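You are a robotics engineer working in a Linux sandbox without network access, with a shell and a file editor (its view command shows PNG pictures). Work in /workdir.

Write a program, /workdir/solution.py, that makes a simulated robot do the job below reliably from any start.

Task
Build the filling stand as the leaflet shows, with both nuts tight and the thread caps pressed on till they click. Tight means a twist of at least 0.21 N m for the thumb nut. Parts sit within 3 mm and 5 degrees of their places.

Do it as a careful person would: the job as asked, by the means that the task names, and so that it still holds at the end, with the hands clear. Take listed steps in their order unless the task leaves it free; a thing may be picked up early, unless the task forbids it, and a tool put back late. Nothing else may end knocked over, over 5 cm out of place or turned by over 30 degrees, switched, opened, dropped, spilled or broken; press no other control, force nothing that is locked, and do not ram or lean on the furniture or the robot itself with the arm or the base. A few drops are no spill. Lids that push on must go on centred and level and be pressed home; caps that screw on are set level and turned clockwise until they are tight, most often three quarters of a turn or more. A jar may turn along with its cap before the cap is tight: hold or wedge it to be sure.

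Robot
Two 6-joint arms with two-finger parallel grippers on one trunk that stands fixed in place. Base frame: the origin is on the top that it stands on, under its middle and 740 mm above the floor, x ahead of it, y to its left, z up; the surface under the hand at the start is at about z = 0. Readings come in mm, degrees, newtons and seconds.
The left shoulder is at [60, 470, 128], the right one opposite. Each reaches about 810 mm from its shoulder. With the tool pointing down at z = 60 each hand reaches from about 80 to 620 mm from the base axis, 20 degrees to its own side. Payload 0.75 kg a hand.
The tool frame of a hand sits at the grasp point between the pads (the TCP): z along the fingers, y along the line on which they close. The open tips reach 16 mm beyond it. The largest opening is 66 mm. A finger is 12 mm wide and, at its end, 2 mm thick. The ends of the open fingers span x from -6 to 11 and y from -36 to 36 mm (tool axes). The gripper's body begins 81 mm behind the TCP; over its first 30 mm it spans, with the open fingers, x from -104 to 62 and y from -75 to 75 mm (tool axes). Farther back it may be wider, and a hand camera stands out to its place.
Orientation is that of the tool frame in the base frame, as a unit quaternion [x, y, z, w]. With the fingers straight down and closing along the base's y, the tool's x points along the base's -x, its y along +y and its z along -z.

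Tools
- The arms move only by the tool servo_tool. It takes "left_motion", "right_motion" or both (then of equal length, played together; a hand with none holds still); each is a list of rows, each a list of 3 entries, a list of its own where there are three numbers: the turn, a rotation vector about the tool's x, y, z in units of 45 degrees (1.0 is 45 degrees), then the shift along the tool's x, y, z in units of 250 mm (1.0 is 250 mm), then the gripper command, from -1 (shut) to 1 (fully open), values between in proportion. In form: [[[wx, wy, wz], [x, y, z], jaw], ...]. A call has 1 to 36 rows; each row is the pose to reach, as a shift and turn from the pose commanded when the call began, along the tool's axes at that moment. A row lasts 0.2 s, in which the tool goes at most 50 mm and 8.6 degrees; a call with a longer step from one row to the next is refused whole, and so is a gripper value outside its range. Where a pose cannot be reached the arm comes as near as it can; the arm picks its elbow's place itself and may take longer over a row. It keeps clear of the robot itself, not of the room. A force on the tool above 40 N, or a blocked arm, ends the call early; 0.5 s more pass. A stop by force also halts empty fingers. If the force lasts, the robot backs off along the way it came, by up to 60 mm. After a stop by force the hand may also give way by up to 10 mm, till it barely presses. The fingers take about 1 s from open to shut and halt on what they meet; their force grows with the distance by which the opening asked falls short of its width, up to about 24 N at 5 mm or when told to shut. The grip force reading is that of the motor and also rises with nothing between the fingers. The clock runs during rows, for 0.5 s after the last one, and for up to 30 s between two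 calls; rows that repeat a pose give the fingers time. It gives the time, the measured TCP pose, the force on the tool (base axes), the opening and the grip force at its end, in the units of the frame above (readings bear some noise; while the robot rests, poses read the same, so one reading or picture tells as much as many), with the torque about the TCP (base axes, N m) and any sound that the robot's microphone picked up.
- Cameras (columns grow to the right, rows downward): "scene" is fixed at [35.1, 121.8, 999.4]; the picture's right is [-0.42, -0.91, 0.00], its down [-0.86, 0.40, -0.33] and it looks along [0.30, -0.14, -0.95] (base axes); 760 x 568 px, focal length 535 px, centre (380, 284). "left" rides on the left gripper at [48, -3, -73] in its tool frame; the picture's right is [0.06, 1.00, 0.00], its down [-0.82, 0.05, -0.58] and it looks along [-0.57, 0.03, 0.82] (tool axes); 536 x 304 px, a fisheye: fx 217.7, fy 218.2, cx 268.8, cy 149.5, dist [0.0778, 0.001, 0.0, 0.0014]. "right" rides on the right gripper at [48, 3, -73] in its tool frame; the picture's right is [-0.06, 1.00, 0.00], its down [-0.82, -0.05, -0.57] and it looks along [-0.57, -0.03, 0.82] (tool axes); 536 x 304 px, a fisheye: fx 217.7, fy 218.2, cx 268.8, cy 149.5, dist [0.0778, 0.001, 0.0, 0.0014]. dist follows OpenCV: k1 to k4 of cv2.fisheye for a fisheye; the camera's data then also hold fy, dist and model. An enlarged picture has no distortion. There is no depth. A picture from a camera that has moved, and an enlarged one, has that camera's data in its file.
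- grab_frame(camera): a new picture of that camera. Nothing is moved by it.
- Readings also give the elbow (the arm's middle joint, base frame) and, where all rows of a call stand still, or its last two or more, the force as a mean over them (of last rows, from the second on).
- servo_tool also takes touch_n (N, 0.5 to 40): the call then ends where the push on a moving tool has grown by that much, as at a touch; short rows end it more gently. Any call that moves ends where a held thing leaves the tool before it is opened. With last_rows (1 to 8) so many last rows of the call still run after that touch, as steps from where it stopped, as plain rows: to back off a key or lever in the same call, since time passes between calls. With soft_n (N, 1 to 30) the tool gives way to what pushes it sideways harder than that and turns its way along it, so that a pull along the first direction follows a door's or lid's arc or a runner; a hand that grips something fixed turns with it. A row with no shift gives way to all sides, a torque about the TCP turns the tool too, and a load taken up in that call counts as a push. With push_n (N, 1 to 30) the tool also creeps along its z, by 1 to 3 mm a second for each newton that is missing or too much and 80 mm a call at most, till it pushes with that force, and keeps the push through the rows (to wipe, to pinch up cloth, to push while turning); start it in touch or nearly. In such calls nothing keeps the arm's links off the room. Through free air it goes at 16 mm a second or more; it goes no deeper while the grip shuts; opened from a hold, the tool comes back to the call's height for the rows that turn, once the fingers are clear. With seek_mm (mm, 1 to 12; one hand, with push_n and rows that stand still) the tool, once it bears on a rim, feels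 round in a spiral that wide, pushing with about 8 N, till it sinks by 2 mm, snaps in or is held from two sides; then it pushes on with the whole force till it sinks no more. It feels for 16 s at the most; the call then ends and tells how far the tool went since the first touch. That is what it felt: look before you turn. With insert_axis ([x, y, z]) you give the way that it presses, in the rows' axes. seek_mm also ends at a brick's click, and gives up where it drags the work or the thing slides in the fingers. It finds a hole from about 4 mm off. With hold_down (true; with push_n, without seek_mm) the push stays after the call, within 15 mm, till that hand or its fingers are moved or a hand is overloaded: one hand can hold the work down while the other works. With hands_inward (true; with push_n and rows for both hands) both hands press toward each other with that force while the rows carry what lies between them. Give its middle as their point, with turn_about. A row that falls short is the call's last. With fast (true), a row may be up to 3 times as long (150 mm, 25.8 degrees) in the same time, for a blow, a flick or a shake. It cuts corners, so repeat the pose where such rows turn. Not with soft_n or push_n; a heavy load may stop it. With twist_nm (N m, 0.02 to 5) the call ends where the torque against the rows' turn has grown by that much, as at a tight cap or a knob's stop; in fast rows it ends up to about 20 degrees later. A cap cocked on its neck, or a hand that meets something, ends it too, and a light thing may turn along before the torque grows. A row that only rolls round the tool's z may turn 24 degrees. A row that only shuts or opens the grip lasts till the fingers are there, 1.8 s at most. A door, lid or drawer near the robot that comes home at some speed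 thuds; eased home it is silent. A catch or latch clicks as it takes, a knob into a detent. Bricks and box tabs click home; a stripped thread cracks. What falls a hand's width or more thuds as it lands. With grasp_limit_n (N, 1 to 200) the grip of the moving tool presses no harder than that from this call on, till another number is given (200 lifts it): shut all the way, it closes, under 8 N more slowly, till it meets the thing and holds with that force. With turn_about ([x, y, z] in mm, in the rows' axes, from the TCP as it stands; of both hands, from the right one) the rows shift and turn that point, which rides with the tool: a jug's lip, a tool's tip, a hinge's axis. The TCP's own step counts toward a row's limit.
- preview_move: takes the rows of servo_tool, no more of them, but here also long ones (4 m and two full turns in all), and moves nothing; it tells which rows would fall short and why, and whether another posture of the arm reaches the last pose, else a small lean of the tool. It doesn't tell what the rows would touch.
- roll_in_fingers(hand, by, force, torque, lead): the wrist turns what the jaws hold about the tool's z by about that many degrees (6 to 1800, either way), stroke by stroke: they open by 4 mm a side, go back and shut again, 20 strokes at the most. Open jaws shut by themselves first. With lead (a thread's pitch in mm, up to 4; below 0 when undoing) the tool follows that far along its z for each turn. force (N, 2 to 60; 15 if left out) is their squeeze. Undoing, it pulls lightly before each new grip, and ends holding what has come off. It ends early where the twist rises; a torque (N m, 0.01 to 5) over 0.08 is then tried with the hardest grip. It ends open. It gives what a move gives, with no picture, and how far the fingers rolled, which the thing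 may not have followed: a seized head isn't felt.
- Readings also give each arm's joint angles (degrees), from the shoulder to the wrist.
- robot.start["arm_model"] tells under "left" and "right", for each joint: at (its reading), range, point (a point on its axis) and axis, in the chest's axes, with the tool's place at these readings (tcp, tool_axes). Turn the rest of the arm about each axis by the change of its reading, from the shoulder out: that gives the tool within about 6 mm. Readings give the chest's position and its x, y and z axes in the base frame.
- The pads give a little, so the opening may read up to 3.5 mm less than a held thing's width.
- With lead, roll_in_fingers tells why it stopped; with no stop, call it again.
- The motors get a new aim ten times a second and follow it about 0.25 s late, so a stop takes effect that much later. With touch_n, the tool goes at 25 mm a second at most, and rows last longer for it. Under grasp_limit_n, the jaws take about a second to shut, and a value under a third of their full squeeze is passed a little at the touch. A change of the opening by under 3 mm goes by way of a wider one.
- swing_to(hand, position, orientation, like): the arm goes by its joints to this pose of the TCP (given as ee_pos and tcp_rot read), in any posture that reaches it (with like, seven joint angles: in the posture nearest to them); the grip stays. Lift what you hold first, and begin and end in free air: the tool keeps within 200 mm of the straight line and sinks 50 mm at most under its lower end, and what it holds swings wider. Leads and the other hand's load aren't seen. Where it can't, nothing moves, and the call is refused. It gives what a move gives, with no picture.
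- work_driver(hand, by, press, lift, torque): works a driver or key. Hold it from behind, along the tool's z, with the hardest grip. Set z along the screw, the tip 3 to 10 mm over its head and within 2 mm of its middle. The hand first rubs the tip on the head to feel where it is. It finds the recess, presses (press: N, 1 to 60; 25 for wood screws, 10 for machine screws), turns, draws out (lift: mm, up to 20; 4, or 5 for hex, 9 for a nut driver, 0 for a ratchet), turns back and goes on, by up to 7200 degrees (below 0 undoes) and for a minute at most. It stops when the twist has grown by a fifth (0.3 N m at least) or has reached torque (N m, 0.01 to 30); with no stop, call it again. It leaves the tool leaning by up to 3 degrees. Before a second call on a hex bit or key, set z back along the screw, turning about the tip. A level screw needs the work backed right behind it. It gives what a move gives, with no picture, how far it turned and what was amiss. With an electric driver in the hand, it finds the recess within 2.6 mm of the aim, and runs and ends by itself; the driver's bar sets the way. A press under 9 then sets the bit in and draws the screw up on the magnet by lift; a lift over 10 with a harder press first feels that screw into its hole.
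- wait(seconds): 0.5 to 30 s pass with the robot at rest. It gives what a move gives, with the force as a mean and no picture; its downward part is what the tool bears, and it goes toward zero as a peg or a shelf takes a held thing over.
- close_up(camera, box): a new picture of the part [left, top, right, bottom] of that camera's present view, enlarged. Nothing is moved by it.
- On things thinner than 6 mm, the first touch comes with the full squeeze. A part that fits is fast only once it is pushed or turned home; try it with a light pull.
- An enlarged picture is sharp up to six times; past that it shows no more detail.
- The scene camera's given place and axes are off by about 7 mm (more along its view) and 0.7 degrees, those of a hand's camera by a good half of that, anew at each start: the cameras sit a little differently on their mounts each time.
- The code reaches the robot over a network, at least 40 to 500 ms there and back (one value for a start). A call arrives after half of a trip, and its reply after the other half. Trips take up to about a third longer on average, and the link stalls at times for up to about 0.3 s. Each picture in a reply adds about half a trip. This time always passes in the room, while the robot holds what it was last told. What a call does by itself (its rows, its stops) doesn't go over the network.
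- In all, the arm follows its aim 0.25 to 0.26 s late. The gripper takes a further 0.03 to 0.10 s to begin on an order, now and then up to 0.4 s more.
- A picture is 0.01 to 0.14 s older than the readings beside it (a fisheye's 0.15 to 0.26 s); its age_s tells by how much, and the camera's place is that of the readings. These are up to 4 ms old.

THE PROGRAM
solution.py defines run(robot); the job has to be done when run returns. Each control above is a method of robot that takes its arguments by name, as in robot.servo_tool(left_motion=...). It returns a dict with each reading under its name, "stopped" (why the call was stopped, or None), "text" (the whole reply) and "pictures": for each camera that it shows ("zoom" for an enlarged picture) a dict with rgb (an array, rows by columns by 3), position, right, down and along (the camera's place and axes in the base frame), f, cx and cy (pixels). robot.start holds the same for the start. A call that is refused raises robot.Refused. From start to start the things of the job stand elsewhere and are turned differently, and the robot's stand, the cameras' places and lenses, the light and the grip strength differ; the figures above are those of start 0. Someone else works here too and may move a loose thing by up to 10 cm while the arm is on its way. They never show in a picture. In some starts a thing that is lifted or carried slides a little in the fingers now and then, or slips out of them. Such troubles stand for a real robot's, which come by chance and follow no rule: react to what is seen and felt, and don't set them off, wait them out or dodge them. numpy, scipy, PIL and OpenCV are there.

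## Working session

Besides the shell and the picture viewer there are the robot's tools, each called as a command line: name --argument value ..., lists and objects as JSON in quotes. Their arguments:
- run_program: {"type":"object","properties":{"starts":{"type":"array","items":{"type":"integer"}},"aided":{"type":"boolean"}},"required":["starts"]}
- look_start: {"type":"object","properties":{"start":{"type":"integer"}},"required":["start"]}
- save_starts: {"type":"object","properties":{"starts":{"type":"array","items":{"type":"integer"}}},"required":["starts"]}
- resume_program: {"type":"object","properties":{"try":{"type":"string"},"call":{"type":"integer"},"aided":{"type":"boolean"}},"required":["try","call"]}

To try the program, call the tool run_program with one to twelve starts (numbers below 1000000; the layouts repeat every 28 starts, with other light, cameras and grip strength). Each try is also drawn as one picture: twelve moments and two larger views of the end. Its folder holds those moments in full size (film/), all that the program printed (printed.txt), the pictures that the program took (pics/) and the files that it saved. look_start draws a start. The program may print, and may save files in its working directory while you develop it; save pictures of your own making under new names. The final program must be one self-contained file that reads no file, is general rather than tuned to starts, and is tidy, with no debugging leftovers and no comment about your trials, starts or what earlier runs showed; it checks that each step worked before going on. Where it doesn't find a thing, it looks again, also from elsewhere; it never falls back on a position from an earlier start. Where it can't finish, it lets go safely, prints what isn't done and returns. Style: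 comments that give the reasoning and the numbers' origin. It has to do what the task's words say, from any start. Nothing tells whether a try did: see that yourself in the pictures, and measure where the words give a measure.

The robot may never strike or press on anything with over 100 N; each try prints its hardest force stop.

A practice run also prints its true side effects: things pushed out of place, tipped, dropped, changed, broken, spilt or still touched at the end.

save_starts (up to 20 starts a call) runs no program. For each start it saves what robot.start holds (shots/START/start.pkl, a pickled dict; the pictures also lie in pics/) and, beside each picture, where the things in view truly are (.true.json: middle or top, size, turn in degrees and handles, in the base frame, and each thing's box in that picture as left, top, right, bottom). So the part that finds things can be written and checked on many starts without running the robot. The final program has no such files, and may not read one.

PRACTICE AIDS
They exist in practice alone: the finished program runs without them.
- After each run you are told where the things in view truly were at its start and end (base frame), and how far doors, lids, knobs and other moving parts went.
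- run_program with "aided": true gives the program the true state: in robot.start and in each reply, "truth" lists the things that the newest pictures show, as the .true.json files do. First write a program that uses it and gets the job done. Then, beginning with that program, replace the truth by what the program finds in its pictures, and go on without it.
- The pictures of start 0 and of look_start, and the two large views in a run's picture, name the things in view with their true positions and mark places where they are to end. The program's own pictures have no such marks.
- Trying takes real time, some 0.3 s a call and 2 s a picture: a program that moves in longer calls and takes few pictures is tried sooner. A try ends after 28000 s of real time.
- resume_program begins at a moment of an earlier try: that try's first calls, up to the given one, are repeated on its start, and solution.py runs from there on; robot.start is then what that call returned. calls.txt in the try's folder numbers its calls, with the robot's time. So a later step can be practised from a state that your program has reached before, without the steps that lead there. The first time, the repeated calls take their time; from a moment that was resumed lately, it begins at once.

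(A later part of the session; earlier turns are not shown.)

```bash
cd /workdir; cat src/f_find.py
```

```text
# ------------------------------------------------------------------------------------- finding

def grid(*ranges):
    return np.stack(np.meshgrid(*[np.arange(*r) for r in ranges], indexing="ij"), -1).reshape(-1, len(ranges))


def blocked(world, view, parts, grown):
    """The pixels that arms and these parts cover."""
    mask = np.zeros(view.size[::-1], np.uint8)
    for T, solid in world.screens(view) + world.solids(parts):
        points = carry(inv(view.T) @ T, solid.points)
        points = points[points[:, 2] > 5]
        if len(points) > 2:
            cv2.fillConvexPoly(mask, cv2.convexHull(np.clip(view.pixels(points), -9999, 9999).astype(np.int32)), 1)
    return cv2.dilate(mask, np.ones((2 * grown + 1,) * 2, np.uint8)) > 0


@functools.cache
def template(shape, azimuth, elevation, samples, lying):
    """Some of the edges that show from a direction, which is given in steps of 20 degrees.
    Seen from the side, a part shows little but its silhouette."""
    eye = shape.heart + turn(2, azimuth * 20 * DEG) @ turn(1, -elevation * 20 * DEG) @ X * 600
    edges = shape.seen_from(eye)
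    for solid in shape.solids if lying else ():
        edges = edges[~solid.hides(2 * edges[:, :3] - eye, eye, -0.8)]
    return edges[np.linspace(0, len(edges) - 1, min(samples, len(edges))).astype(int)].astype(np.float32)


def edge_evidence(views, shape, poses, slack, samples):
    """For each pose, how well the shape's edges show there, as a mean over the views that see
    it (about 1 at best), with `slack` mm of blur. Hopeless poses are dropped along the way."""
    total, count, alive = np.zeros(len(poses)), np.zeros(len(poses)), np.arange(len(poses))
    poses = poses.astype(np.float32)
    for view in views:
        back = inv(view.T).astype(np.float32)
        spots = carry(back, poses[alive, :3, 3])
        near = (spots[:, 2] > 20) & (abs(view.pixels(spots) - view.size / 2) < 0.5 * view.size + 0.2 * view.f).all(1)
        if not near.any():
            continue
        which, T = alive[near], back @ poses[alive[near]]
        eyes = -np.einsum("nij,ni->nj", T[:, :3, :3], T[:, :3, 3]) - shape.heart
        angles = np.c_[np.arctan2(eyes[:, 1], eyes[:, 0]), np.pi / 2 - between(eyes, Z)]
        if not shape.boxes:                     # a round part is turned to face the camera
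            T[:, :3, :3], angles[:, 0] = T[:, :3, :3] @ turn(2, angles[:, 0]), 0
        angles = np.round(angles / (20 * DEG))
        sides = angles @ [100, 1]
        blur, free = max(0.8, slack * view.f / np.median(T[:, 2, 3])), view.free[..., None]
        field = np.dstack([cv2.GaussianBlur(view.field * free, (0, 0), blur) * free * np.float32(np.hypot(1, 0.8 * blur)), free])
        for side in np.unique(sides):
            alike = np.flatnonzero(sides == side)
            edges = template(shape, *angles[alike[0]], samples, poses[:, 2, 2].max() < 0.7)
            for some in np.array_split(alike, 1 + len(alike) // 1500):
                ahead = [T[some, k, :3] @ edges[:, 3:].T for k in range(3)]
                x, y, z = (T[some, k, :3] @ edges[:, :3].T + T[some, k, 3:] for k in range(3))
                x, y = x / z.clip(1), y / z.clip(1)
                u, v = ahead[0] - x * ahead[2], ahead[1] - y * ahead[2]
                found = sample(field, np.dstack([x, y]) * np.float32(view.f) + np.float32(view.centre))
                total[which[some]] += along_edges(found, u, v).mean(1)
                count[which[some]] += found[..., 2].mean(1)
        alive = alive[(count[alive] < 1.5) | (total[alive] > (0.22 - 0.2 / count[alive].clip(1)) * count[alive])]
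    return total / (count + 0.7)


def best_places(views, shape, poses, places, steps, count, samples):
    """Tries all places, then a finer grid round the best ones; gives merits and poses."""
    merit = edge_evidence(views, shape, poses(places), steps[0] / 2, samples)
    near = places[peaks(places, merit, 20, count), None] + grid(*[(-step, 1.1 * step, step / 3) for step in steps])
    if not len(near):
        return []
    near = poses(near.reshape(-1, len(steps))).reshape(len(near), -1, 4, 4)
    merit = edge_evidence(views, shape, near.reshape(-1, 4, 4), 1.5, 2 * samples).reshape(len(near), -1)
    return sorted(((m.max(), T[m.argmax()]) for m, T in zip(merit, near)), key=lambda found: -found[0])


def peaks(places, merit, apart, count):
    """Indices of the best places that lie this far apart."""
    merit, found = merit.copy(), []
    while len(found) < count and merit.max(initial=0) > 0:
        found.append(merit.argmax())
        merit[norm(places[:, :2] - places[found[-1], :2], axis=1) < apart] = 0
    return found


def looks(views, shape, T):
    """A round part's brightness against the table around it, its chroma and its hue."""
    _, z0, r1, z1 = shape.widest
    inner = carry(T, np.vstack([circle(0.7 * r1, z1), circle(0.5 * r1, (z0 + z1) / 2)]))
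    outer = circle(max(shape.reach, shape.height / 3) + 14, 0, count=24) + inner.mean(0) * [1, 1, 0]
    found = []
    for view in views:
        uvs = [view.project(points) for points in (inner, outer)]
        uvs = [uv[view.inside(uv) & (sample(view.free, uv) > 0.5)] for uv in uvs]
        if len(uvs[0]) > 20 and len(uvs[1]) > 5:
            own, ground = (np.median(sample(view.lab, uv), 0) for uv in uvs)
            found.append([own[0] / ground[0], *own[1:]])
    brightness, a, b = np.median(found, 0) if found else [np.nan] * 3
    return brightness, np.hypot(a, b), np.arctan2(b, a)


# The loose parts in the order in which they are looked for, the plainest first, so that their
# edges are out of the way for the faint ones. How many there are, their brightness against the
# table, whether they are coloured, and the least edge evidence, about 2/3 of what they show.
LOOSE = {"funnel": (3, (0.2, 1.3), True, 0.6), "lid": (3, (0.4, 1.4), True, 0.6),
         "spacer": (2, (0, 0.48), False, 0.45), "strainer": (3, (0.6, 1.5), False, 0.52),
         "cap": (2, (1.1, 2.5), False, 0.5), "nut": (2, (0.33, 1.05), False, 0.5),
         "bottle": (3, (0.65, 1.35), False, 0.36)}
VIVID = 20                  # chroma: the table shows up to 12, the coloured parts 28 and more
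# A part that has fallen over: its axis' angle from upright, the height of its origin, and the least
# evidence. Any block as wide passes for a clear bottle's body, and reaches 0.4 with that.
LYING = {"funnel": (65 * DEG, 4.6, 0.35), "bottle": (90 * DEG, 24.0, 0.54), "spacer": (90 * DEG, 9.0, 0.35)}
TABLE = (20, 700), (-570, 420)
# Parts stand level on the table, a funnel in its rack 2 mm higher; one that lies may rest on something.
STANDING, FALLEN = spread(2, 0.7, 0.3), spread(3, 2, 3)


def doubt_on_table(part, T):
    return (STANDING if T[2, 2] > 0.9 else FALLEN) + spread(0, 0, 0, bool(part.shape.boxes))


def resting(kind, places):
    """Poses for rows of x, y (standing) or of x, y and heading (lying, with its middle at x, y)."""
    spots = np.c_[places[:, :2], np.zeros(len(places))]
    if places.shape[1] == 2:
        return pose(spots)
    angle, height, _ = LYING[kind]
    R = turn(2, places[:, 2]) @ turn(1, angle)
    return pose(spots - R[..., 2] * [1, 1, 0] * SHAPES[kind].height / 2 + height * Z, R)


def mask_known(world, views, grounds=("leaflet",)):
    """Marks in each view what is still free to show an unknown part, and what is bare table.
    The grounds are left free, as they are what shows behind parts that lie on or against them."""
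    table = grid((*TABLE[0], 20), (*TABLE[1], 20), (0, 1, 1))
    covering = [p for p in world.placed() if not p.shape.clear and p.kind not in grounds]
    for view in views:
        view.T = world.camera(view, world.x)
        view.free = np.float32(~blocked(world, view, covering, 2))
        if view.bare is None:
            uv = view.project(table)
            uv = uv[sample(view.free, uv) > 0.5]
            tint = view.lab[..., 1:] / (view.lab[..., :1] + 16)      # the same in light and shadow
            view.bare = np.zeros(view.size[::-1], bool)
            if len(uv) > 10:
                ground, light = np.median(sample(tint, uv), 0), np.median(sample(view.lab, uv)[:, 0])
                view.bare = (norm(tint - ground, axis=2) < 0.055) & (abs(view.lab[..., 0] / light - 1) < 0.45)


def votes(views, points, mask):
    """In how many views the mask holds at each point, and how many see that point at all."""
    found = np.zeros((len(points), 2))
    for view in views:
        found += sample(np.dstack([view.free * mask(view), view.free]), view.project(points))
    return found.T


def other_than_table(coloured):
    return lambda view: ~view.bare & ((norm(view.lab[..., 1:], axis=2) > VIVID) == coloured)


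def candidates(world, views, kind):
    """Poses and hues that look like a part of this kind: standing ones first, the best first."""
    shape, (_, (dark, bright), coloured, least) = SHAPES[kind], LOOSE[kind]
    likely = (lambda view: view.bare) if shape.clear else other_than_table(coloured)
    poses = functools.partial(resting, kind)
    for steps in [(4.0, 4.0)] + [(7.0, 7.0, 15 * DEG)] * (kind in LYING):
        mask_known(world, views)
        places = grid(*[(*span, step) for span, step in zip((*TABLE, (0, 2 * np.pi)), steps)])
        hearts = carry(poses(places), shape.heart[None])[:, 0]
        yes, seen = votes(views, hearts, likely)
        keep = np.flatnonzero(yes > 0.3 + 0.35 * seen)
        for merit, T in best_places(views, shape, poses, places[keep[world.vacant(hearts[keep])]], steps, 15, 32):
            brightness, chroma, hue = looks(views, shape, T)
            if (merit > (least if len(steps) == 2 else LYING[kind][2]) and dark < brightness < bright and (chroma > VIVID) == coloured
                    and world.vacant(carry(T, (shape.skin + shape.heart) / 2)).all()):
                yield T, hue


def try_poses(world, views, part, poses, doubt, holder=None):
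    """Places a part at the best of these poses, as fitted in the six pictures that show it largest;
    a later pose has to be clearly better. True poses show over half of their edges (a bottle 0.4),
    poses where there is nothing a third at the most."""
    x, P, to_beat = world.x, world.P, 0.34 if part.shape.clear else 0.45
    best = x, P, None
    for T in poses:
        world.x, world.P = x.copy(), P.copy()
        world.put(part, T, doubt, holder)
        heart = carry(world.where(part), part.shape.heart[None])
        near = sorted((v for v in views if world.visible(v, heart, but=[part])[0]), key=lambda v: norm(v.T[:3, 3] - heart) / v.f)
        shares = np.array([world.fit(view, [part])[0] for view in near[:6]])
        if np.isfinite(shares).any() and np.nanmedian(shares) > to_beat:
            if T[2, 2] < 0.9 or part.fell is not None:
                world.keep_above_table(part)
            best, to_beat = (world.x, world.P, T), np.nanmedian(shares) + 0.04
    world.x, world.P, part.T = best
    return part.T is not None


def find_loose(world, views, kind):
    """Places those parts of this kind that the world has lost or not found yet."""
    alike = [part for part in world.parts if part.kind == kind]
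    for T, hue in candidates(world, views, kind) if any(part.T is None for part in alike) else ():
        # Red and orange lie 20 degrees of hue apart.
        fitting = [part for part in alike if part.hue is not None and abs(hue - part.hue) < 10 * DEG]
        missing = [part for part in fitting or alike if part.T is None and (fitting or part.hue is None)]
        if missing and try_poses(world, views, missing[0], [T], doubt_on_table(missing[0], T)):
            if LOOSE[kind][2] and missing[0].hue is None:
                missing[0].hue = hue
            if all(part.T is not None for part in alike):
                return


def flat_poses(world, views, kind, region, askew):
    """Where the base, tray, rail or leaflet may be. All lie across in front of the robot, within
    `askew` degrees; the rail rests on blocks or on the table, and the leaflet leans back."""
    places = grid((*region[0], 6), (*region[1], 10), ((-90 - askew) * DEG, (-89 + askew) * DEG, 3 * DEG))
    for height, lean in {"rail": [(14, 0), (0, 0)], "leaflet": [(0, 29.5 * DEG)]}.get(kind, [(0, 0)]):
        mask_known(world, views)
        poses = lambda g: pose(np.c_[g[:, :2], np.full(len(g), height)], turn(2, g[:, 2]) @ turn(0, -lean))
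        found = best_places(views, SHAPES[kind], poses, places, (6.0, 10.0, 3 * DEG), 8, 80)
        if found and found[0][0] > 0.25:
            yield found[0][1]


def random_landings(world, views, part):
    """Poses in which a part may have come to rest near the way on which it dropped. A long part
    neither rolls nor tumbles; it only tilts."""
    shape, dice = part.shape, world.dice
    reach, turns = (80, np.array([20, 3, 8]) * DEG) if shape.boxes else (160, 10)
    ground = grid((*TABLE[0], 5), (*TABLE[1], 5), (0, 1, 1))
    ground = ground[cdist(ground[:, :2], part.fell[:, :2, 3]).min(1) < reach]
    spots = np.vstack([ground + height * Z for height in range(4, 70, 5)])
    yes, seen = votes(views, spots, other_than_table(part.hue is not None))
    spots = spots[yes > 0.3 + 0.6 * seen]
    spots = spots[world.vacant(spots)]
    spots = np.resize(spots, (min(300 * len(spots), 80000), 3))
    R = part.fell[cdist(spots[:, :2], part.fell[:, :2, 3]).argmin(1), :3, :3]
    R = R @ Rotation.from_rotvec(dice.normal(size=(len(spots) + 1, 3)) * turns).as_matrix()[1:]
    return pose(spots + dice.uniform(-2.5, 2.5, spots.shape), R) @ pose(-shape.heart)


def fallen_poses(world, views, part, lying):
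    """Where a part that has dropped may be, lying or else about upright, and perhaps on other things
    up to 40 mm high. Many random poses are tried, and the best ones each climb on ever sharper edges."""
    shape, about = part.shape, pose(part.shape.heart)
    mask_known(world, views, ("leaflet", "base"))
    squares = ((shape.skin - shape.heart) ** 2).mean(0)
    steps = 1 / np.r_[1, 1, 1, np.sqrt(squares.sum() - squares)]        # each moves the skin by about a millimetre

    def merits(poses, slack):
        lowest = (poses[:, 2, :3].astype(np.float32) @ shape.skin.T.astype(np.float32)).min(1) + poses[:, 2, 3]
        possible = (lowest > -1.5 - slack / 2) & (lowest < 40) & (abs(poses[:, 2, 2]) < 0.69 if lying else poses[:, 2, 2] > 0.75)
        merit = np.zeros(len(poses))
        if possible.any():
            merit[possible] = edge_evidence(views, shape, poses[possible], slack, 64 if shape.boxes else 40)
        return merit

    poses = random_landings(world, views, part)
    merit = merits(poses, 4)
    for slack, count in ((4, 300), (3, 200), (2.5, 120), (2, 60), (1.5, 30), (1, 20), (1, 12)) if len(poses) else ():
        parents = poses[np.argsort(-merit)[:count], None]
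        twists = world.dice.normal(size=(len(parents) * 40, 6)) * 0.6 * slack * steps
        twists[::40] = 0
        broods = parents @ about @ from_twist(twists).reshape(-1, 40, 4, 4) @ inv(about)
        merit = merits(broods.reshape(-1, 4, 4), slack).reshape(-1, 40)
        poses, merit = broods[np.arange(len(broods)), merit.argmax(1)], merit.max(1)
    return [T for T in poses[np.argsort(-merit)] if world.vacant(carry(T, (shape.skin + shape.heart) / 2)).all()][:3]


def find_fallen(world, views, part):
    """Weighs where the plain search has put a dropped part against where else it may lie."""
    poses, part.T = [] if part.T is None else [world.where(part)], None
    for lying in (False,) if part.shape.boxes else (False, True):
        poses += fallen_poses(world, views, part, lying)
    try_poses(world, views, part, poses, FALLEN / 2 + spread(0, 0, 0, bool(part.shape.boxes)))


def colours_on_leaflet(world, views, leaflet):
    """The hues of the three discs in the panel "from above" (bottom right), from left to right."""
    mask_known(world, views)
    sheet = np.stack(np.meshgrid(np.arange(105.0, 210), [0.0], np.arange(10.0, 85), indexing="ij"), -1)[:, 0]
    for view in views:
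        uv = view.project(carry(world.where(leaflet), sheet))
        ab = sample(view.lab, uv)[..., 1:]
        vivid = cv2.morphologyEx(np.uint8(norm(ab, axis=2) > VIVID), cv2.MORPH_OPEN, np.ones((3, 3), np.uint8)) > 0
        across = np.flatnonzero(vivid.any(1))
        if (sample(view.free, uv) > 0.5).mean() > 0.95 and len(across) > 40:
            thirds = [np.median(ab[rows][vivid[rows]], 0) for rows in np.array_split(across, 3)]
            return [np.arctan2(b, a) for a, b in thirds]
    return None


class Clutter:
    """Other things on the table. A cell of space is filled if several pictures show something
    unknown there, hardly any shows the table behind it, and the cell below is filled too.
    That errs on the large side."""

    CORNER, COUNTS, CELL = np.array([0.0, -600, 15]), (76, 116, 15), 10.0

    def __init__(self, world, views):
        mask_known(world, views)
        strange, seen = votes(views, self.CORNER + self.CELL * grid(*[(0, n, 1) for n in self.COUNTS]), lambda view: ~view.bare)
        filled = np.logical_and.accumulate(((strange > 2.5) & (strange > 0.87 * seen)).reshape(self.COUNTS), axis=2)
        self.distances = np.float32(self.CELL * (ndimage.distance_transform_edt(~filled) - 0.5))

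    def distance(self, points):
        index = np.moveaxis((points - self.CORNER) / self.CELL, -1, 0)
        above = np.maximum(index[2] - self.COUNTS[2] + 1, 0) * self.CELL
        return np.hypot(ndimage.map_coordinates(self.distances, index, order=1, mode="nearest").clip(0), above)
```

```bash
cd /workdir; cat src/i_job.py; cat tmp/t62.py
```

```text
# ----------------------------------------------------------------------------------------- job

STEPS = ("tray", "bottle", "spacer", "rail", "nut", "cap", "funnel", "strainer", "lid")      # as on the leaflet
FLAT = ("base", "tray", "rail")
# Where the hands look from: x, y, z of the TCP, then heading, lean and roll. Each spot of the
# table shows from three sides or more, and the fingers pass over the finished stand.
LOOKOUTS = {
    "right": [(230, -300, 330, 35, 10, 0), (340, -230, 320, 125, 0, 0), (290, -110, 310, 70, 25, 0),
              (300, -220, 360, 20, 5, -20), (340, -270, 320, -50, 0, 0), (400, -400, 320, 10, 10, 0),
              (210, -400, 320, -60, 0, 0), (200, -240, 310, 165, 0, 0)],
    "left": [(340, 220, 320, -20, 5, 0), (420, 230, 320, 0, 15, 0), (290, 110, 310, -70, 20, 0),
             (230, 140, 350, -25, 10, -15), (210, 210, 320, -150, 0, 0)]}
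MOVED = spread(45, 0, 0, 9)         # by someone else
NUT_HOME = SHOULDER + 50 + 8        # on the post's shoulder stand the spacer and the rail


class Job:
    """Finds the things and goes through the leaflet's steps."""

    def __init__(self, robot):
        self.robot, self.hands = robot, Hands(robot)
        self.world, self.arms = self.hands.world, self.hands.arms
        self.base, self.tray, self.rail, self.leaflet = map(self.world.add, (*FLAT, "leaflet"))
        for kind, (count, *_) in LOOSE.items():
            for _ in range(count):
                self.world.add(kind)
        self.hues, self.surveys, self.plan = None, 0, None

    def all(self, kind):
        return [part for part in self.world.parts if part.kind == kind]

    def pictures(self):
        """The table from the scene camera, whole and in six tiles, and from the free hands.
        Every survey looks from somewhat other places than the one before."""
        hands = self.hands
        for arm in self.arms:
            hands.park(arm)
        scene = [self.world.view(self.robot.grab_frame(camera="scene")["pictures"]["scene"])]
        for x, y in itertools.product((190, 510), (-410, -115, 180)):
            scene.append(hands.overlook(np.array(list(itertools.product((x - 150, x + 150), (y - 140, y + 140), (0, 60)))), 0))
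        close, aside = [], np.sin(2.0 * self.surveys)
        for arm in self.arms:
            for x, y, z, heading, lean, roll in () if arm.load else LOOKOUTS[arm.side]:
                with contextlib.suppress(Trouble):
                    arm.opening = WIDEST
                    axes = pointing_down((heading + 20 * aside) * DEG, lean * DEG, roll * DEG)
                    hands.travel(arm, pose([x - 30 * abs(aside), y, z], axes))
                    close.append(hands.snap(arm, [110, 0, 426, 130]))
        self.surveys += 1
        return scene, close

    def recheck(self, views, parts):
        """Loses the parts that no longer show where they were; gives those that had been seated."""
        seated = []
        for part in parts:
            if part in self.world.placed() and not isinstance(part.holder, Arm) and not (part.seated and part.sure):
                T, holder, part.T = self.world.on_holder(part), part.holder, None
                doubt = MISSED / 2 if holder else doubt_on_table(part, T)
                if not holder and T[2, 2] > 0.9 and not part.shape.boxes:
                    T = pose(T[:3, 3] * [1, 1, 0])      # or the errors of one survey after another would add up
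                if not try_poses(self.world, views, part, [T] + [part.seat] * bool(holder and not part.seated), doubt, holder):
                    seated += [(part, T, holder)] * part.seated
                elif holder and not part.seated:
                    self.hands.judge(part)
            part.sure = True
        return seated

    def calibrate(self, scene, close):
        """Base, tray and rail have long sharp edges. Fitting them in all pictures tells the errors
        of the cameras and arms. Pictures that show most go first, and misfits get further turns."""
        world = self.world
        flat = [part for part in world.placed() if part.kind in FLAT and not isinstance(part.holder, Arm)]
        views = pending = scene + sorted(close, key=lambda view: -sum(map(len, world.edges(view, flat, world.x))))
        for _ in range(3):
            pending = [view for view in pending if (world.fit(view, flat, 0.4) < 0.4).any()]
        if self.surveys == 1:
            world.P *= 4            # the first fits were made about a poor guess, so they count for less
            for view in views:
                world.fit(view, flat, 0.4)

    def survey(self):
        """Looks at the whole table: checks what is known, and searches for what isn't."""
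        world, (scene, close) = self.world, self.pictures()
        views = scene[1:] + close
        flat = [self.base, self.tray, self.rail]
        were = {part: world.where(part)[:2, 3] for part in flat if part in world.placed()}
        built = self.tray.holder is self.base
        for doubt in (MOVED / 3, MOVED) * built:
            world.refit(scene[0], [part for part in world.stand() if not part.shape.clear], doubt, 0)
        seated = self.recheck(scene, flat[built:])
        self.base.sure = True
        for part in flat:
            if part.T is None:
                # A thing that was seen before has been moved by 100 mm at the most.
                region = were[part][:, None] + [-130, 130] if part in were else ((180, 620), (-320, 100))
                poses = flat_poses(world, scene[:1], part.kind, region, 24 if self.surveys == 1 else 90)
                doubt = spread(10, 0.5 if part is self.rail else 0.1, 0.05, 2)
                if world.clutter:                       # the cameras are calibrated, so a find can be checked
                    try_poses(world, views, part, list(poses), doubt)
                elif (T := next(poses, None)) is not None:
                    world.put(part, T, doubt)
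        if self.base.T is None:
            raise Trouble("the base is not to be seen")
        self.calibrate(scene, close)
        if self.leaflet.T is None:
            for T in flat_poses(world, scene[:1] + close[:3], "leaflet", self.base.T[:2, 3:] + [[180, 330], [-140, 140]], 24):
                world.put(self.leaflet, T, spread(3, 1, 1, 1))
                world.fit(scene[0], [self.leaflet])
        seated += self.recheck(views, [part for part in world.parts if part.kind in LOOSE])
        for kind in LOOSE:
            find_loose(world, views, kind)
        # A round part that drops mostly lands in a pose that the plain search covers; a long one often tilts.
        for part in world.parts:
            if part.fell is not None and not part.shape.clear and (part.T is None or part.shape.boxes):
                find_fallen(world, views, part)
        # A part that was felt to be down in its seat, and is nowhere else, is merely hidden there.
        for part, T, holder in seated:
            part.seated = part.T is None
            if part.seated:
                world.put(part, T, MISSED / 4, holder)
        if self.hues is None and self.leaflet.T is not None:
            self.hues = colours_on_leaflet(world, views, self.leaflet)
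        world.clutter = Clutter(world, views)

    def by_colour(self, kind):
        """Funnels or lids in the order of the leaflet's colours, from left to right."""
        parts = sorted(self.all(kind), key=lambda part: part.hue)
        return [parts[rank] for rank in np.argsort(np.argsort(self.hues))]

    def seats(self, kind):
        """Where the parts of a step go. The heights are those at which the parts come to rest."""
        at = lambda x, z: pose([x, 0, z])
        if kind in ("funnel", "lid"):
            holders = [self.rail] * 3 if kind == "funnel" else self.by_colour("funnel")
            places = [at(x, -23) for x in POCKETS] if kind == "funnel" else [at(0, 71.5)] * 3
            return [Seat(holder, T, [part]) for holder, T, part in zip(holders, places, self.by_colour(kind))]
        places = {"tray": [(self.base, at(0, PLATE))], "bottle": [(self.tray, at(x, 4)) for x in POCKETS],
                  "spacer": [(self.base, at(x, SHOULDER)) for x in POSTS], "rail": [(self.base, at(0, SHOULDER + 50))],
                  "nut": [(self.base, at(x, NUT_HOME + RUN_DOWN)) for x in POSTS],
                  "cap": [(self.base, at(x, STUD_TOP - 10)) for x in POSTS],
                  "strainer": [(funnel, at(0, 58)) for funnel in self.all("funnel")]}[kind]
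        return [Seat(holder, T, self.all(kind)) for holder, T in places]

    def advance(self, kind):
        """Does the next thing that this step needs; tells whether the step is complete."""
        world, hands = self.world, self.hands
        needed = [self.base, self.leaflet] + self.all(kind)
        if not all(part.sure for part in world.parts) or any(part.T is None for part in needed) or (kind == "funnel" and not self.hues):
            self.survey()
            return False
        if self.plan and self.plan.arm.load:
            # What would not go in gets one more go, then is set down to be taken anew.
            plan, self.plan = self.plan, self.set_down(self.plan)
            hands.place(plan)
            return False
        for nut in self.all("nut"):
            if nut.seated and not nut.fast:
                hands.tighten(nut, NUT_HOME)
                return False
        seats = [seat for seat in self.seats(kind) if not any(p.seated and p is occupant(world, seat) for p in seat.takers)]
        if seats:
            self.plan = choose(world, seats)
            hands.pick(self.plan)
            hands.place(self.plan)
        return not seats

    def set_down(self, plan):
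        """The plan with the part's old place for a seat, or else the nearest free spot of the table."""
        world, part = self.world, plan.part
        spots = [] if part.shape.boxes else free_spots(world, part, world.where(part)[None, :3, 3], 12)
        if world.vacant(carry(part.origin, part.shape.skin)).all():
            spots.insert(0, Seat(None, part.origin, [part]))
        costs = [Grasps(world, plan.arm, part, spot.T, None, False).costs[plan.grip] for spot in spots]
        merits = [max(cost.min(), 2 * RELAY) for cost in costs]
        if not np.isfinite(merits).any():
            return plan
        return plan._replace(seat=spots[np.argmin(merits)], place_spin=costs[np.argmin(merits)].argmin())

    def draw_back(self):
        """After a trouble, any hand that is low goes straight up."""
        for arm in self.arms:
            with contextlib.suppress(Trouble):
                if not arm.load and arm.opening < 1:
                    arm.grip(min(arm.width + 14, WIDEST))
                if self.world.tool(arm)[2, 3] < 290:
                    self.hands.lift(arm, min(310 - self.world.tool(arm)[2, 3], 60 if self.surveys else 200))

    def step(self, kind):
        """Works at a step until it is complete. If the same trouble comes twice running, the model
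        may be wrong, so the table is surveyed again; after five times it is given up."""
        troubles = []
        for _ in range(26):
            try:
                if self.advance(kind):
                    return True
            except (Trouble, ValueError, IndexError, self.robot.Refused) as trouble:
                print(f"{kind}: {trouble}")
                troubles.append(str(trouble))
                self.draw_back()
                if troubles[-5:] == troubles[-1:] * 5:
                    break
                self.base.sure &= troubles[-2:] != troubles[-1:] * 2
        return False

    def lids_are_on(self):
        """A last look from above, since a hand may have knocked one lid while it set the next."""
        with contextlib.suppress(Trouble):
            for arm in self.arms:
                self.hands.park(arm)
            for lid in self.all("lid"):
                view = self.hands.overlook(carry(self.world.where(lid), lid.shape.skin), 25)
                lid.sure = self.world.refit(view, [lid], MISSED / 4, SEEN) >= SEEN
        return self.step("lid")

    def build(self):
        for arm in self.arms:
            arm.regain_aim()
        self.draw_back()
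        undone = list(itertools.dropwhile(self.step, STEPS))
        if not undone and not self.lids_are_on():
            undone = ["lid"]
        for arm in self.arms:
            with contextlib.suppress(Trouble):
                if arm.load:
                    self.hands.place(self.set_down(self.plan))
                self.hands.park(arm)
        print("Not done: " + ", ".join(undone) if undone else "The filling stand is built.")


def run(robot):
    Job(robot).build()
# replay the survey that follows a state, then plan: RUN STATE KIND
exec(open('/workdir/tmp/t39.py').read().split("#CUT")[0])
_tp=try_poses
def try_poses(world, views, part, poses, doubt, holder=None):
    f=world.fit; SH=[]; put=world.put
    world.put=lambda *a,**k:(SH.append([]),put(*a,**k))[1]
    world.fit=lambda *a,**k:(SH[-1].append(f(*a,**k)),SH[-1][-1])[1]
    r=_tp(world,views,part,poses,doubt,holder); del world.fit,world.put
    if part.kind==kind:
        for T,s in zip(poses,SH): print('   try',carry(T,part.shape.height/2*Z[None])[0].round(),'tilt %.0f'%(between(T[:3,2],Z)/DEG),np.array(s).ravel())
    return r
for run,at,kind in zip(sys.argv[1::3],sys.argv[2::3],sys.argv[3::3]):
  run='runs/'+run; state=[s for s in sorted(os.listdir(run+'/states')) if int(s[:4])>=int(at)][0]
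  C,J,i0=replay_job(run,state[:-4]); V,i=survey_views(C,J,i0); W=J.world
  tr=sum([r['truth'] for n,k,r,t in C[i0:i] if isinstance(r,dict) and r.get('truth')],[])
  J.pictures=lambda:(V[:7],V[7:]); J.surveys+=1; t=time.time(); J.survey(); print(run,state,len(V),'t %.0f'%(time.time()-t),'missing',[p.kind for p in W.parts if p.T is None])
  print('   true',{(tuple(x['centre']),x['tilt']) for x in tr if x['name'].endswith(kind)})
  for p in J.all(kind):
    if p.T is not None: T=W.where(p); print('  ',p.kind,carry(T,p.shape.height/2*Z[None])[0].round(1),'tilt %.0f'%(between(T[:3,2],Z)/DEG))
  try:
    P=choose(W,[s for s in J.seats(kind) if not occupant(W,s)]); print('   plan',P.arm.side,'cost %.1f'%P.cost,'grip',P.grip,P.seat.holder and P.seat.holder.kind,P.seat.T[:3,3])
  except Exception as e: print('  ',repr(e))
```

```bash
cd /workdir; cat src/h_hands.py
```

```text
# -------------------------------------------------------------------------------------- skills

SEEN, ABSENT = 0.3, 0.2             # the share of its edges that a part shows where it is, and where it isn't
# How far a part may have slid in the fingers, been pushed on the table, or missed its seat.
SLID, PUSHED, MISSED = spread(3, 4, 6, 3), spread(4, 0, 0, 2), spread(4, 6, 7, 2)
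# How a part lies in the fingers just after the grasp. Reflections in a clear part pass for its edges
# at any small tilt, so there the grasp is trusted, and the picture tells only how far it has slid down.
GRASPED, GRASPED_CLEAR = np.array([1, 0.4, 0.8, 0.7 * DEG, 1.5 * DEG, 0.7 * DEG]), np.array([1, 0.4, 4, 0.4 * DEG, 0.4 * DEG, 0])
SNUG = spread(0.5, 0.2, 0.1, 0.15)  # the play in a seat
PITCH, RUN_DOWN = 1.25, 7.7         # of a nut's thread; a nut slides freely down to this height
TIGHT = 0.37                        # N m: the 0.21 asked, 0.07 of friction in the reading, and a margin
STIFFNESS = 0.018 / DEG             # N m by which the twist grows as the wrist turns against a seated nut


class Hands:
    """Looking, taking a part, fitting it and making it fast, with checks at every turn."""

    def __init__(self, robot):
        self.robot = robot
        self.arms = [Arm(robot, "right"), Arm(robot, "left")]
        self.world = World(self.arms, robot.start)
        self.whole = View(robot.start["pictures"]["scene"])
        self.checked = {arm: arm.q for arm in self.arms}        # the posture at the end of the last move

    # Looking.

    def snap(self, arm, box):
        """A picture is older than its readings, so it is taken again if the arm has just sagged."""
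        for _ in range(3):
            before = arm.tool(arm.q) if arm else None
            reply = self.robot.close_up(camera=arm.side if arm else "scene", box=[int(v) for v in box])
            view = self.world.view(reply["pictures"]["zoom"], arm)
            if not arm or norm((arm.tool(arm.q) - before)[:3, 3]) < 2.5:
                break
        return view

    def look(self, arm, part):
        """A picture from the hand, some 75 degrees wide, centred on the part's row."""
        camera = self.world.tool(arm) @ self.world.mounts[arm]
        x, y, z = carry(inv(camera) @ self.world.where(part), part.shape.heart[None])[0]
        lens = self.robot.start["pictures"][arm.side]
        row = np.clip(lens["cy"] + lens["f"] * np.arctan2(y, z), 20, 284)
        return self.snap(arm, [118, row - 20, 418, row + 20])

    def overlook(self, points, margin):
        """A picture from the scene camera, enlarged to these points and so many pixels round them."""
        uv, size = self.whole.project(points), self.whole.size
        return self.snap(None, [*np.clip(uv.min(0) - margin, 0, size - 40), *np.clip(uv.max(0) + margin, 40, size)])

    def inspect(self, arm, part, doubt, from_above=False):
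        """Fits a part to new pictures, after the stand if it is on it or about to be.
        Gives the share of the part that showed; a stand that doesn't show where it was is a Trouble."""
        world = self.world
        stand = [p for p in world.stand() if part.holder and p is not part and not p.shape.clear]
        fit = lambda view: [world.refit(view, stand, PUSHED, SEEN) if stand else 0, world.refit(view, [part], doubt, SEEN)]
        shares = fit(self.look(arm, part))
        if from_above or shares[1] < SEEN or 0 < shares[0] < SEEN:
            shares = np.maximum(shares, fit(self.overlook(carry(world.where(part), part.shape.skin), 25)))
        if 0 < shares[0] < SEEN:
            stand[0].sure = False
            raise Trouble("the stand is not where it was")
        return shares[1]

    # Moving.

    def expect(self, arm, stopped):
        """After a move: a held part must still fill the fingers, and nothing must have stopped the arm."""
        part, way, self.checked[arm] = arm.load, np.linspace(self.checked[arm], arm.q, 12), arm.q
        if part and part.kind == "cap" and arm.heard and ("snap" in arm.heard or "click" in arm.heard):
            part.fast = True
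        elif part and arm.width < arm.held - 4:
            part.fell = self.world.tool(arm, way) @ self.world.on_holder(part)
            arm.load = part.holder = part.T = None
            raise Trouble(f"the {part.kind} has slipped out of the fingers")
        if stopped:
            raise Trouble(f"the {arm.side} arm was stopped: {stopped}")

    def move(self, arm, path, step=36.0):
        if not np.isfinite(path).all():
            raise Trouble(f"that is out of the {arm.side} arm's reach")
        self.expect(arm, arm.follow(path, step))

    def drive(self, arm, T):
        goal = self.world.posture(arm, T)
        self.move(arm, route(self.world, arm, goal) if np.isfinite(goal).all() else goal)

    def park(self, arm):
        """Ahead of its own foot, the arm is out of the other one's way and of the scene camera's."""
        T = pose([230, 530 * arm.out, 330], pointing_down(10 * DEG * arm.out))
        if norm((self.world.tool(arm) - T)[:3, 3]) > 30:
            self.drive(arm, T)

    def travel(self, arm, T):
        for other in self.arms:
            if other is not arm:
                self.park(other)
        self.drive(arm, T)

    def slide(self, arm, T, step=12.0):
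        """Moves the tool in a straight line."""
        here = self.world.tool(arm)
        twist = to_twist(inv(here) @ T)
        shares = np.linspace(0, 1, 2 + int(norm(twist[:3]) / 20))[1:]
        self.move(arm, self.world.posture(arm, here @ from_twist(np.outer(shares, twist))), step)

    def lift(self, arm, height, step=16.0):
        self.move(arm, climb(arm, arm.q)[1:1 + int(np.ceil(height / 20))], step=step)

    def settle(self, arm, point, target, within, heights, heading=None):
        """Brings a point of the tool over a target: within so many mm, between two heights.
        Shoulder and elbow stick and then jump by millimetres, so the wrist does the fine work.
        If the heights leave a gap, the point will sink on the arc that the shoulder alone gives.
        `heading` is a direction on the tool and the one it is to have; it counts at 100 mm."""
        for tries in range(16):
            T, J = self.world.tool(arm), arm.jacobian(self.world.true_joints(arm, arm.q), point)
            miss, change = target - carry(T, point[None])[0], np.zeros(6)
            # If it takes long, the fingertips may be resting on something, so the heights creep up.
            low, high = np.add(heights, 0.3 * max(tries - 4, 0))
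            rise = 0.0 if low < -miss[2] < high else miss[2] + (low + high) / 2
            miss -= J[1, :3] / J[1, 2] * (miss[2] if heights[0] > 0 else rise)
            miss[2] = np.cross(T[:3, :3] @ heading[0], heading[1])[2] if heading else 0
            off = norm(miss * [1, 1, 100])
            if not rise and off < within * (1 + tries / 10):
                return
            # A straight wrist can't steer both ways; then the swivel, and at last the elbow, helps.
            pair = next((p for p in ([3, 4], [0, 4]) if norm(J[p, :2], -2) > 90), [0, 2])
            joints = pair + [5] * bool(heading)
            change[joints] = np.linalg.lstsq(J[joints][:, [0, 1, 5][:len(joints)]].T, miss[:len(joints)], rcond=None)[0]
            change = change.clip(-1.5 * DEG, 1.5 * DEG)
            change[1] = np.clip(bool(rise) * (rise - change @ J[:, 2]) / J[1, 2], -1.5 * DEG, 1.5 * DEG)
            self.expect(arm, arm.nudge(change))
        if off > within + 4 or abs(rise) > 8:
            raise Trouble(f"the {arm.side} hand does not get to where it should")

    def sink(self, arm, point, height, pushes=4):
        """Lowers a point of the tool to a height by the shoulder alone. Where it lands on something,
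        each further push is about 2 N harder, from some 4 N on. Gives what is left of the way."""
        left = lambda: carry(self.world.tool(arm), point[None])[0, 2] - height
        idle, lever = 0, -arm.jacobian(arm.q, point)[1, 2]
        arm.aim_big_joints_at_rest()
        while left() > 0 and idle < pushes and not (arm.load and arm.load.fast):
            before, shoulder = left(), arm.q[1]
            self.expect(arm, arm.nudge(np.eye(6)[1] * (min(before, 2) + idle + 0.5) / lever, free=False))
            idle = idle + 1 if min(before - left(), (arm.q[1] - shoulder) * lever) < 0.3 else 0
        return left()

    def press(self, arm, force, **options):
        """Has the robot push straight down for two seconds, however the tool leans."""
        arm.send([arm.aim] * 10, push_n=force, insert_axis=(-self.world.tool(arm)[2, :3]).tolist(), **options)
        self.expect(arm, None)

    # Handling.

    def pick(self, plan):
        world, arm, part, handling = self.world, plan.arm, plan.part, HANDLING[plan.part.kind]
        grip, width = handling.grips[plan.grip], handling.widths[plan.grip]
        grasp = lambda: world.where(part) @ handling.spins[plan.pick_spin] @ grip
        # If the part lies tilted, the hand comes in along its sides.
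        above = lambda height: pose(height * unit(Z - grasp()[:3, 1] * grasp()[2, 1])) @ grasp()
        arm.opening = open_for(width)
        part.tried.append(grasp())
        self.travel(arm, above(HOVER))
        world.unsettle(part, spread(1, 0, 0))
        if self.inspect(arm, part, PUSHED) < SEEN:
            part.sure = False
            raise Trouble(f"the {part.kind} is not where it was")
        self.slide(arm, above(1.5))
        self.settle(arm, PAD, carry(grasp(), PAD[None])[0], 1.0, (-2, 2))
        held = inv(world.tool(arm)) @ grasp() @ inv(grip)
        self.expect(arm, arm.grip(0, grasp_limit_n=handling.squeeze))
        # The pads give by up to 3.5 mm.
        if not -4.5 < arm.width - width < 2:
            met, part.sure = arm.width, False
            arm.grip(open_for(width))
            raise Trouble(f"the fingers met {met:.0f} mm instead of the {part.kind}")
        # The fingers centre it between them; along them it stays where it was.
        pads = carry(grip, PAD[None])
        held[1, 3] -= carry(held, pads)[0, 1]
        height = max(HOVER, handling.clear + 14) if part.holder else HOVER
        part.origin = part.origin if part.holder else world.where(part)
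        doubt = GRASPED_CLEAR if part.shape.clear else GRASPED * [1, 1, 1, 1, 1, bool(part.shape.boxes)]
        world.put(part, held, doubt, arm, pads[0])
        arm.load, arm.held, part.seated, part.fell = part, arm.width, False, None
        self.lift(arm, height)

    def place(self, plan):
        """Carries the held part to its seat and fits it; it is let go only when it is down.
        A clear part gets one go only, since a miss tilts it in the fingers, which no picture tells."""
        world, arm, part, seat, handling = self.world, plan.arm, plan.part, plan.seat, HANDLING[plan.part.kind]
        seated = lambda: seat_pose(world, seat) @ handling.spins[plan.place_spin]
        over = lambda height: raised(seated(), height) @ inv(world.on_holder(part))
        top, slid = handling.clear + 14 if seat.holder else HOVER, spread(0, 4, 0) if part.shape.clear else SLID
        part.tried.append(over(0))
        self.travel(arm, over(top))
        part.seat = seat.T
        try:
            for attempt in range(1 if part.shape.clear else 4):
                if seat.holder and seat.holder.kind == "funnel":
                    world.unsettle(seat.holder, spread(0.7, 0, 0.4))            # it has play in the rail
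                if self.inspect(arm, part, slid, from_above=attempt > 0 or bool(part.shape.boxes)) < SEEN and seat.holder:
                    raise Trouble(f"the {part.kind} doesn't show in the fingers")
                if self.insert(plan, seated(), over, feeling=attempt > 1):
                    return self.release(plan)
                self.slide(arm, over(top))
                world.unsettle(part, SLID / 4 * (not part.shape.clear))
                world.unsettle(world.stand()[0], PUSHED / 4)
            raise Trouble(f"the {part.kind} does not go in")
        finally:
            if part.T is None:          # it has slipped right over its seat, so it is looked for there first
                world.put(part, seat.T, MISSED / 2, seat.holder)
                part.sure = False

    def insert(self, plan, seated, over, feeling):
        """One go at bringing the part down to the pose `seated`; tells whether it may be let go."""
        world, arm, part, holder, handling = self.world, plan.arm, plan.part, plan.seat.holder, HANDLING[plan.part.kind]
        entry, foot = (handling.entry, handling.foot) if holder else (0, 0)
        nose, floor, part.fast = world.on_holder(part)[:3, 3], seated[2, 3], False
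        heading = (world.on_holder(part)[:3, 0], seated[:3, 0]) if part.shape.boxes else None
        height = lambda: world.where(part)[2, 3] - floor
        entered = lambda: height() < max(entry - 2.8, 2) or part.fast
        self.slide(arm, over(entry + foot + 6))
        self.settle(arm, nose, raised(seated, entry)[:3, 3], 0.4 if holder else 1.5, (foot + 2, foot + 7), heading)
        self.sink(arm, nose, floor + (handling.inside if holder else 0.5))
        if not holder:
            return True
        # Feeling round would tilt a funnel, which is loose in the rail.
        if feeling and not entered() and holder.kind != "funnel":
            self.press(arm, 4, seek_mm=4)
        # A nut slides down by its own weight; pushed on, it would tip in the fingertips and jam.
        if part.kind == "nut" or not entered():
            return entered()
        if part.kind == "cap":
            for force in (10, 20):
                if not part.fast:
                    self.press(arm, force)
            return part.fast or height() < 2.5
        if height() > 12:
            self.slide(arm, over(3.0), step=8.0)
        elif handling.loose and height() < 7:
            self.settle(arm, nose, seated[:3, 3], 0.7, (0.1, 8))
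        # If it is well in and stops short, it has slid in the fingers or binds, and drops home when let go.
        return self.sink(arm, nose, floor + 0.3) < np.clip(0.45 * entry, 2.5, 12) or part.shape.clear

    def release(self, plan):
        """Opens the fingers, draws back, and looks how the part sits."""
        world, arm, part, seat = self.world, plan.arm, plan.part, plan.seat
        arm.load, above = None, (inv(seat_pose(world, seat)) @ world.where(part))[2, 3]
        doubt = spread(0.7, 0.5, 0.6, 0.3 * bool(part.shape.boxes)) if seat.holder else doubt_on_table(part, seat.T)
        world.put(part, seat.T, doubt, seat.holder)
        part.sure = False
        self.expect(arm, arm.grip(open_for(HANDLING[part.kind].widths[plan.grip])))
        self.lift(arm, HOVER)
        shown = self.inspect(arm, part, MISSED, from_above=bool(part.shape.boxes))
        if shown < SEEN and above > 5:
            world.put(part, raised(seat.T, above), doubt, seat.holder)
            shown = self.inspect(arm, part, MISSED)
        part.sure = shown >= SEEN
        if seat.holder and not 0 < shown < ABSENT:
            self.judge(part)

    def judge(self, part):
        """Notes whether a part sits in its seat as the task asks."""
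        off, part.fell = inv(part.seat) @ self.world.on_holder(part), None
        if part.kind == "nut":                   # anywhere on its stud will do, as turning takes it down
            part.seated = norm(off[:2, 3]) < 3
        else:
            # A clear part is placed less exactly by a picture; but if it isn't down, it is 13 mm up.
            near = norm(off[:3, 3]) < (7 if part.shape.clear else 3)
            part.seated = part.fast if part.kind == "cap" else near and between(off[:3, 2], Z) < 4 * DEG
            if part.seated and part.kind != "funnel":    # the seat holds it more exactly than the picture tells
                self.world.put(part, part.seat, SNUG, part.holder)

    def tighten(self, nut, home):
        """Runs a nut down to its seat at height `home`, stroke by stroke. A stop on torque comes so
        late that it would drag the stand round. So the wrist turns swiftly only while the nut is
        surely free, 2.2 mm or more over its seat by the pictures, and feels its way from there."""
        world = self.world
        arm, lean, first, last = plan_strokes(world, nut)
        start = lambda: over_nut(world, arm, nut, lean, [first])[0]
        middle = lambda: carry(world.where(nut), NUT_GRIP * Z[None])[0]
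        arm.opening, reckoned, lead = open_for(28), RUN_DOWN, PITCH / (2 * np.pi)
        # At full stretch the hand can rise only on the shoulder's arc.
        self.travel(arm, world.tool(arm, start() - 2.5 * DEG * np.eye(6)[1]))
        for _ in range(int(1.5 * RUN_DOWN / lead / (last - first)) + 5):
            world.unsettle(nut, spread(0, 1.5, 0))
            if self.inspect(arm, nut, MISSED) < SEEN:
                nut.sure = False
                raise Trouble("the nut is not on its stud")
            height = world.on_holder(nut)[2, 3] - home
            window = (-2.5 - np.clip(height - 1, 0, 3), 2.5)
            if norm(carry(world.tool(arm), PAD[None] * Z)[0] - middle()) > 10:
                self.move(arm, [start()], 12.0)
            self.settle(arm, PAD * Z, middle(), 0.7, window)
            self.expect(arm, arm.grip(0, grasp_limit_n=200))
            free = min(first + (min(height, reckoned + 0.5) - 2.2) / lead, last)
            if arm.width > 22:
                # Until the thread has caught, the hand presses down; then it just follows more easily.
                stopped = arm.roll(max(free, arm.q[5]), 8 * DEG, 1.2 if height > RUN_DOWN - 1 else 0.5, twist_nm=0.08)
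                nut.fast = bool(stopped or free < last) and self.wrench(arm, last) and height < 4
            reckoned = height - (arm.q[5] - first) * lead
            arm.opening = open_for(28)
            self.expect(arm, arm.roll(arm.q[5], DEG))
            if nut.fast:
                world.put(nut, pose(nut.T[:3, 3] * [1, 1, 0] + home * Z), SNUG, nut.holder)
                return self.lift(arm, HOVER)
            self.settle(arm, PAD * Z, middle(), 2.5, (window[0], 6))
            self.expect(arm, arm.roll(first, 20 * DEG))
        raise Trouble("the nut does not get tight")

    def wrench(self, arm, last):
        """Turns on by steps, each of which could not quite bring the twist to TIGHT, until the
        nut bears that twist or the stroke ends. Once the twist rises, the stroke may go 30 degrees farther."""
        twists = [0.1]
        while arm.width > 22 and len(twists) < 45 and arm.q[5] < last + 30 * DEG * (twists[-1] > TIGHT / 2):
            step = np.clip(0.75 * (TIGHT - twists[-1]) / STIFFNESS, 2 * DEG, 14 * DEG)
            if arm.send(arm.aim + np.outer([0.5, 1, 1], step * np.eye(6)[5])):
                break
            twists.append(arm.twist)
            # A weak grip may slip a little below the mark.
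            if np.mean(twists[-2:]) > TIGHT or (len(twists) > 6 and np.mean(twists[-6:]) > TIGHT - 0.06):
                return True
        return False
```

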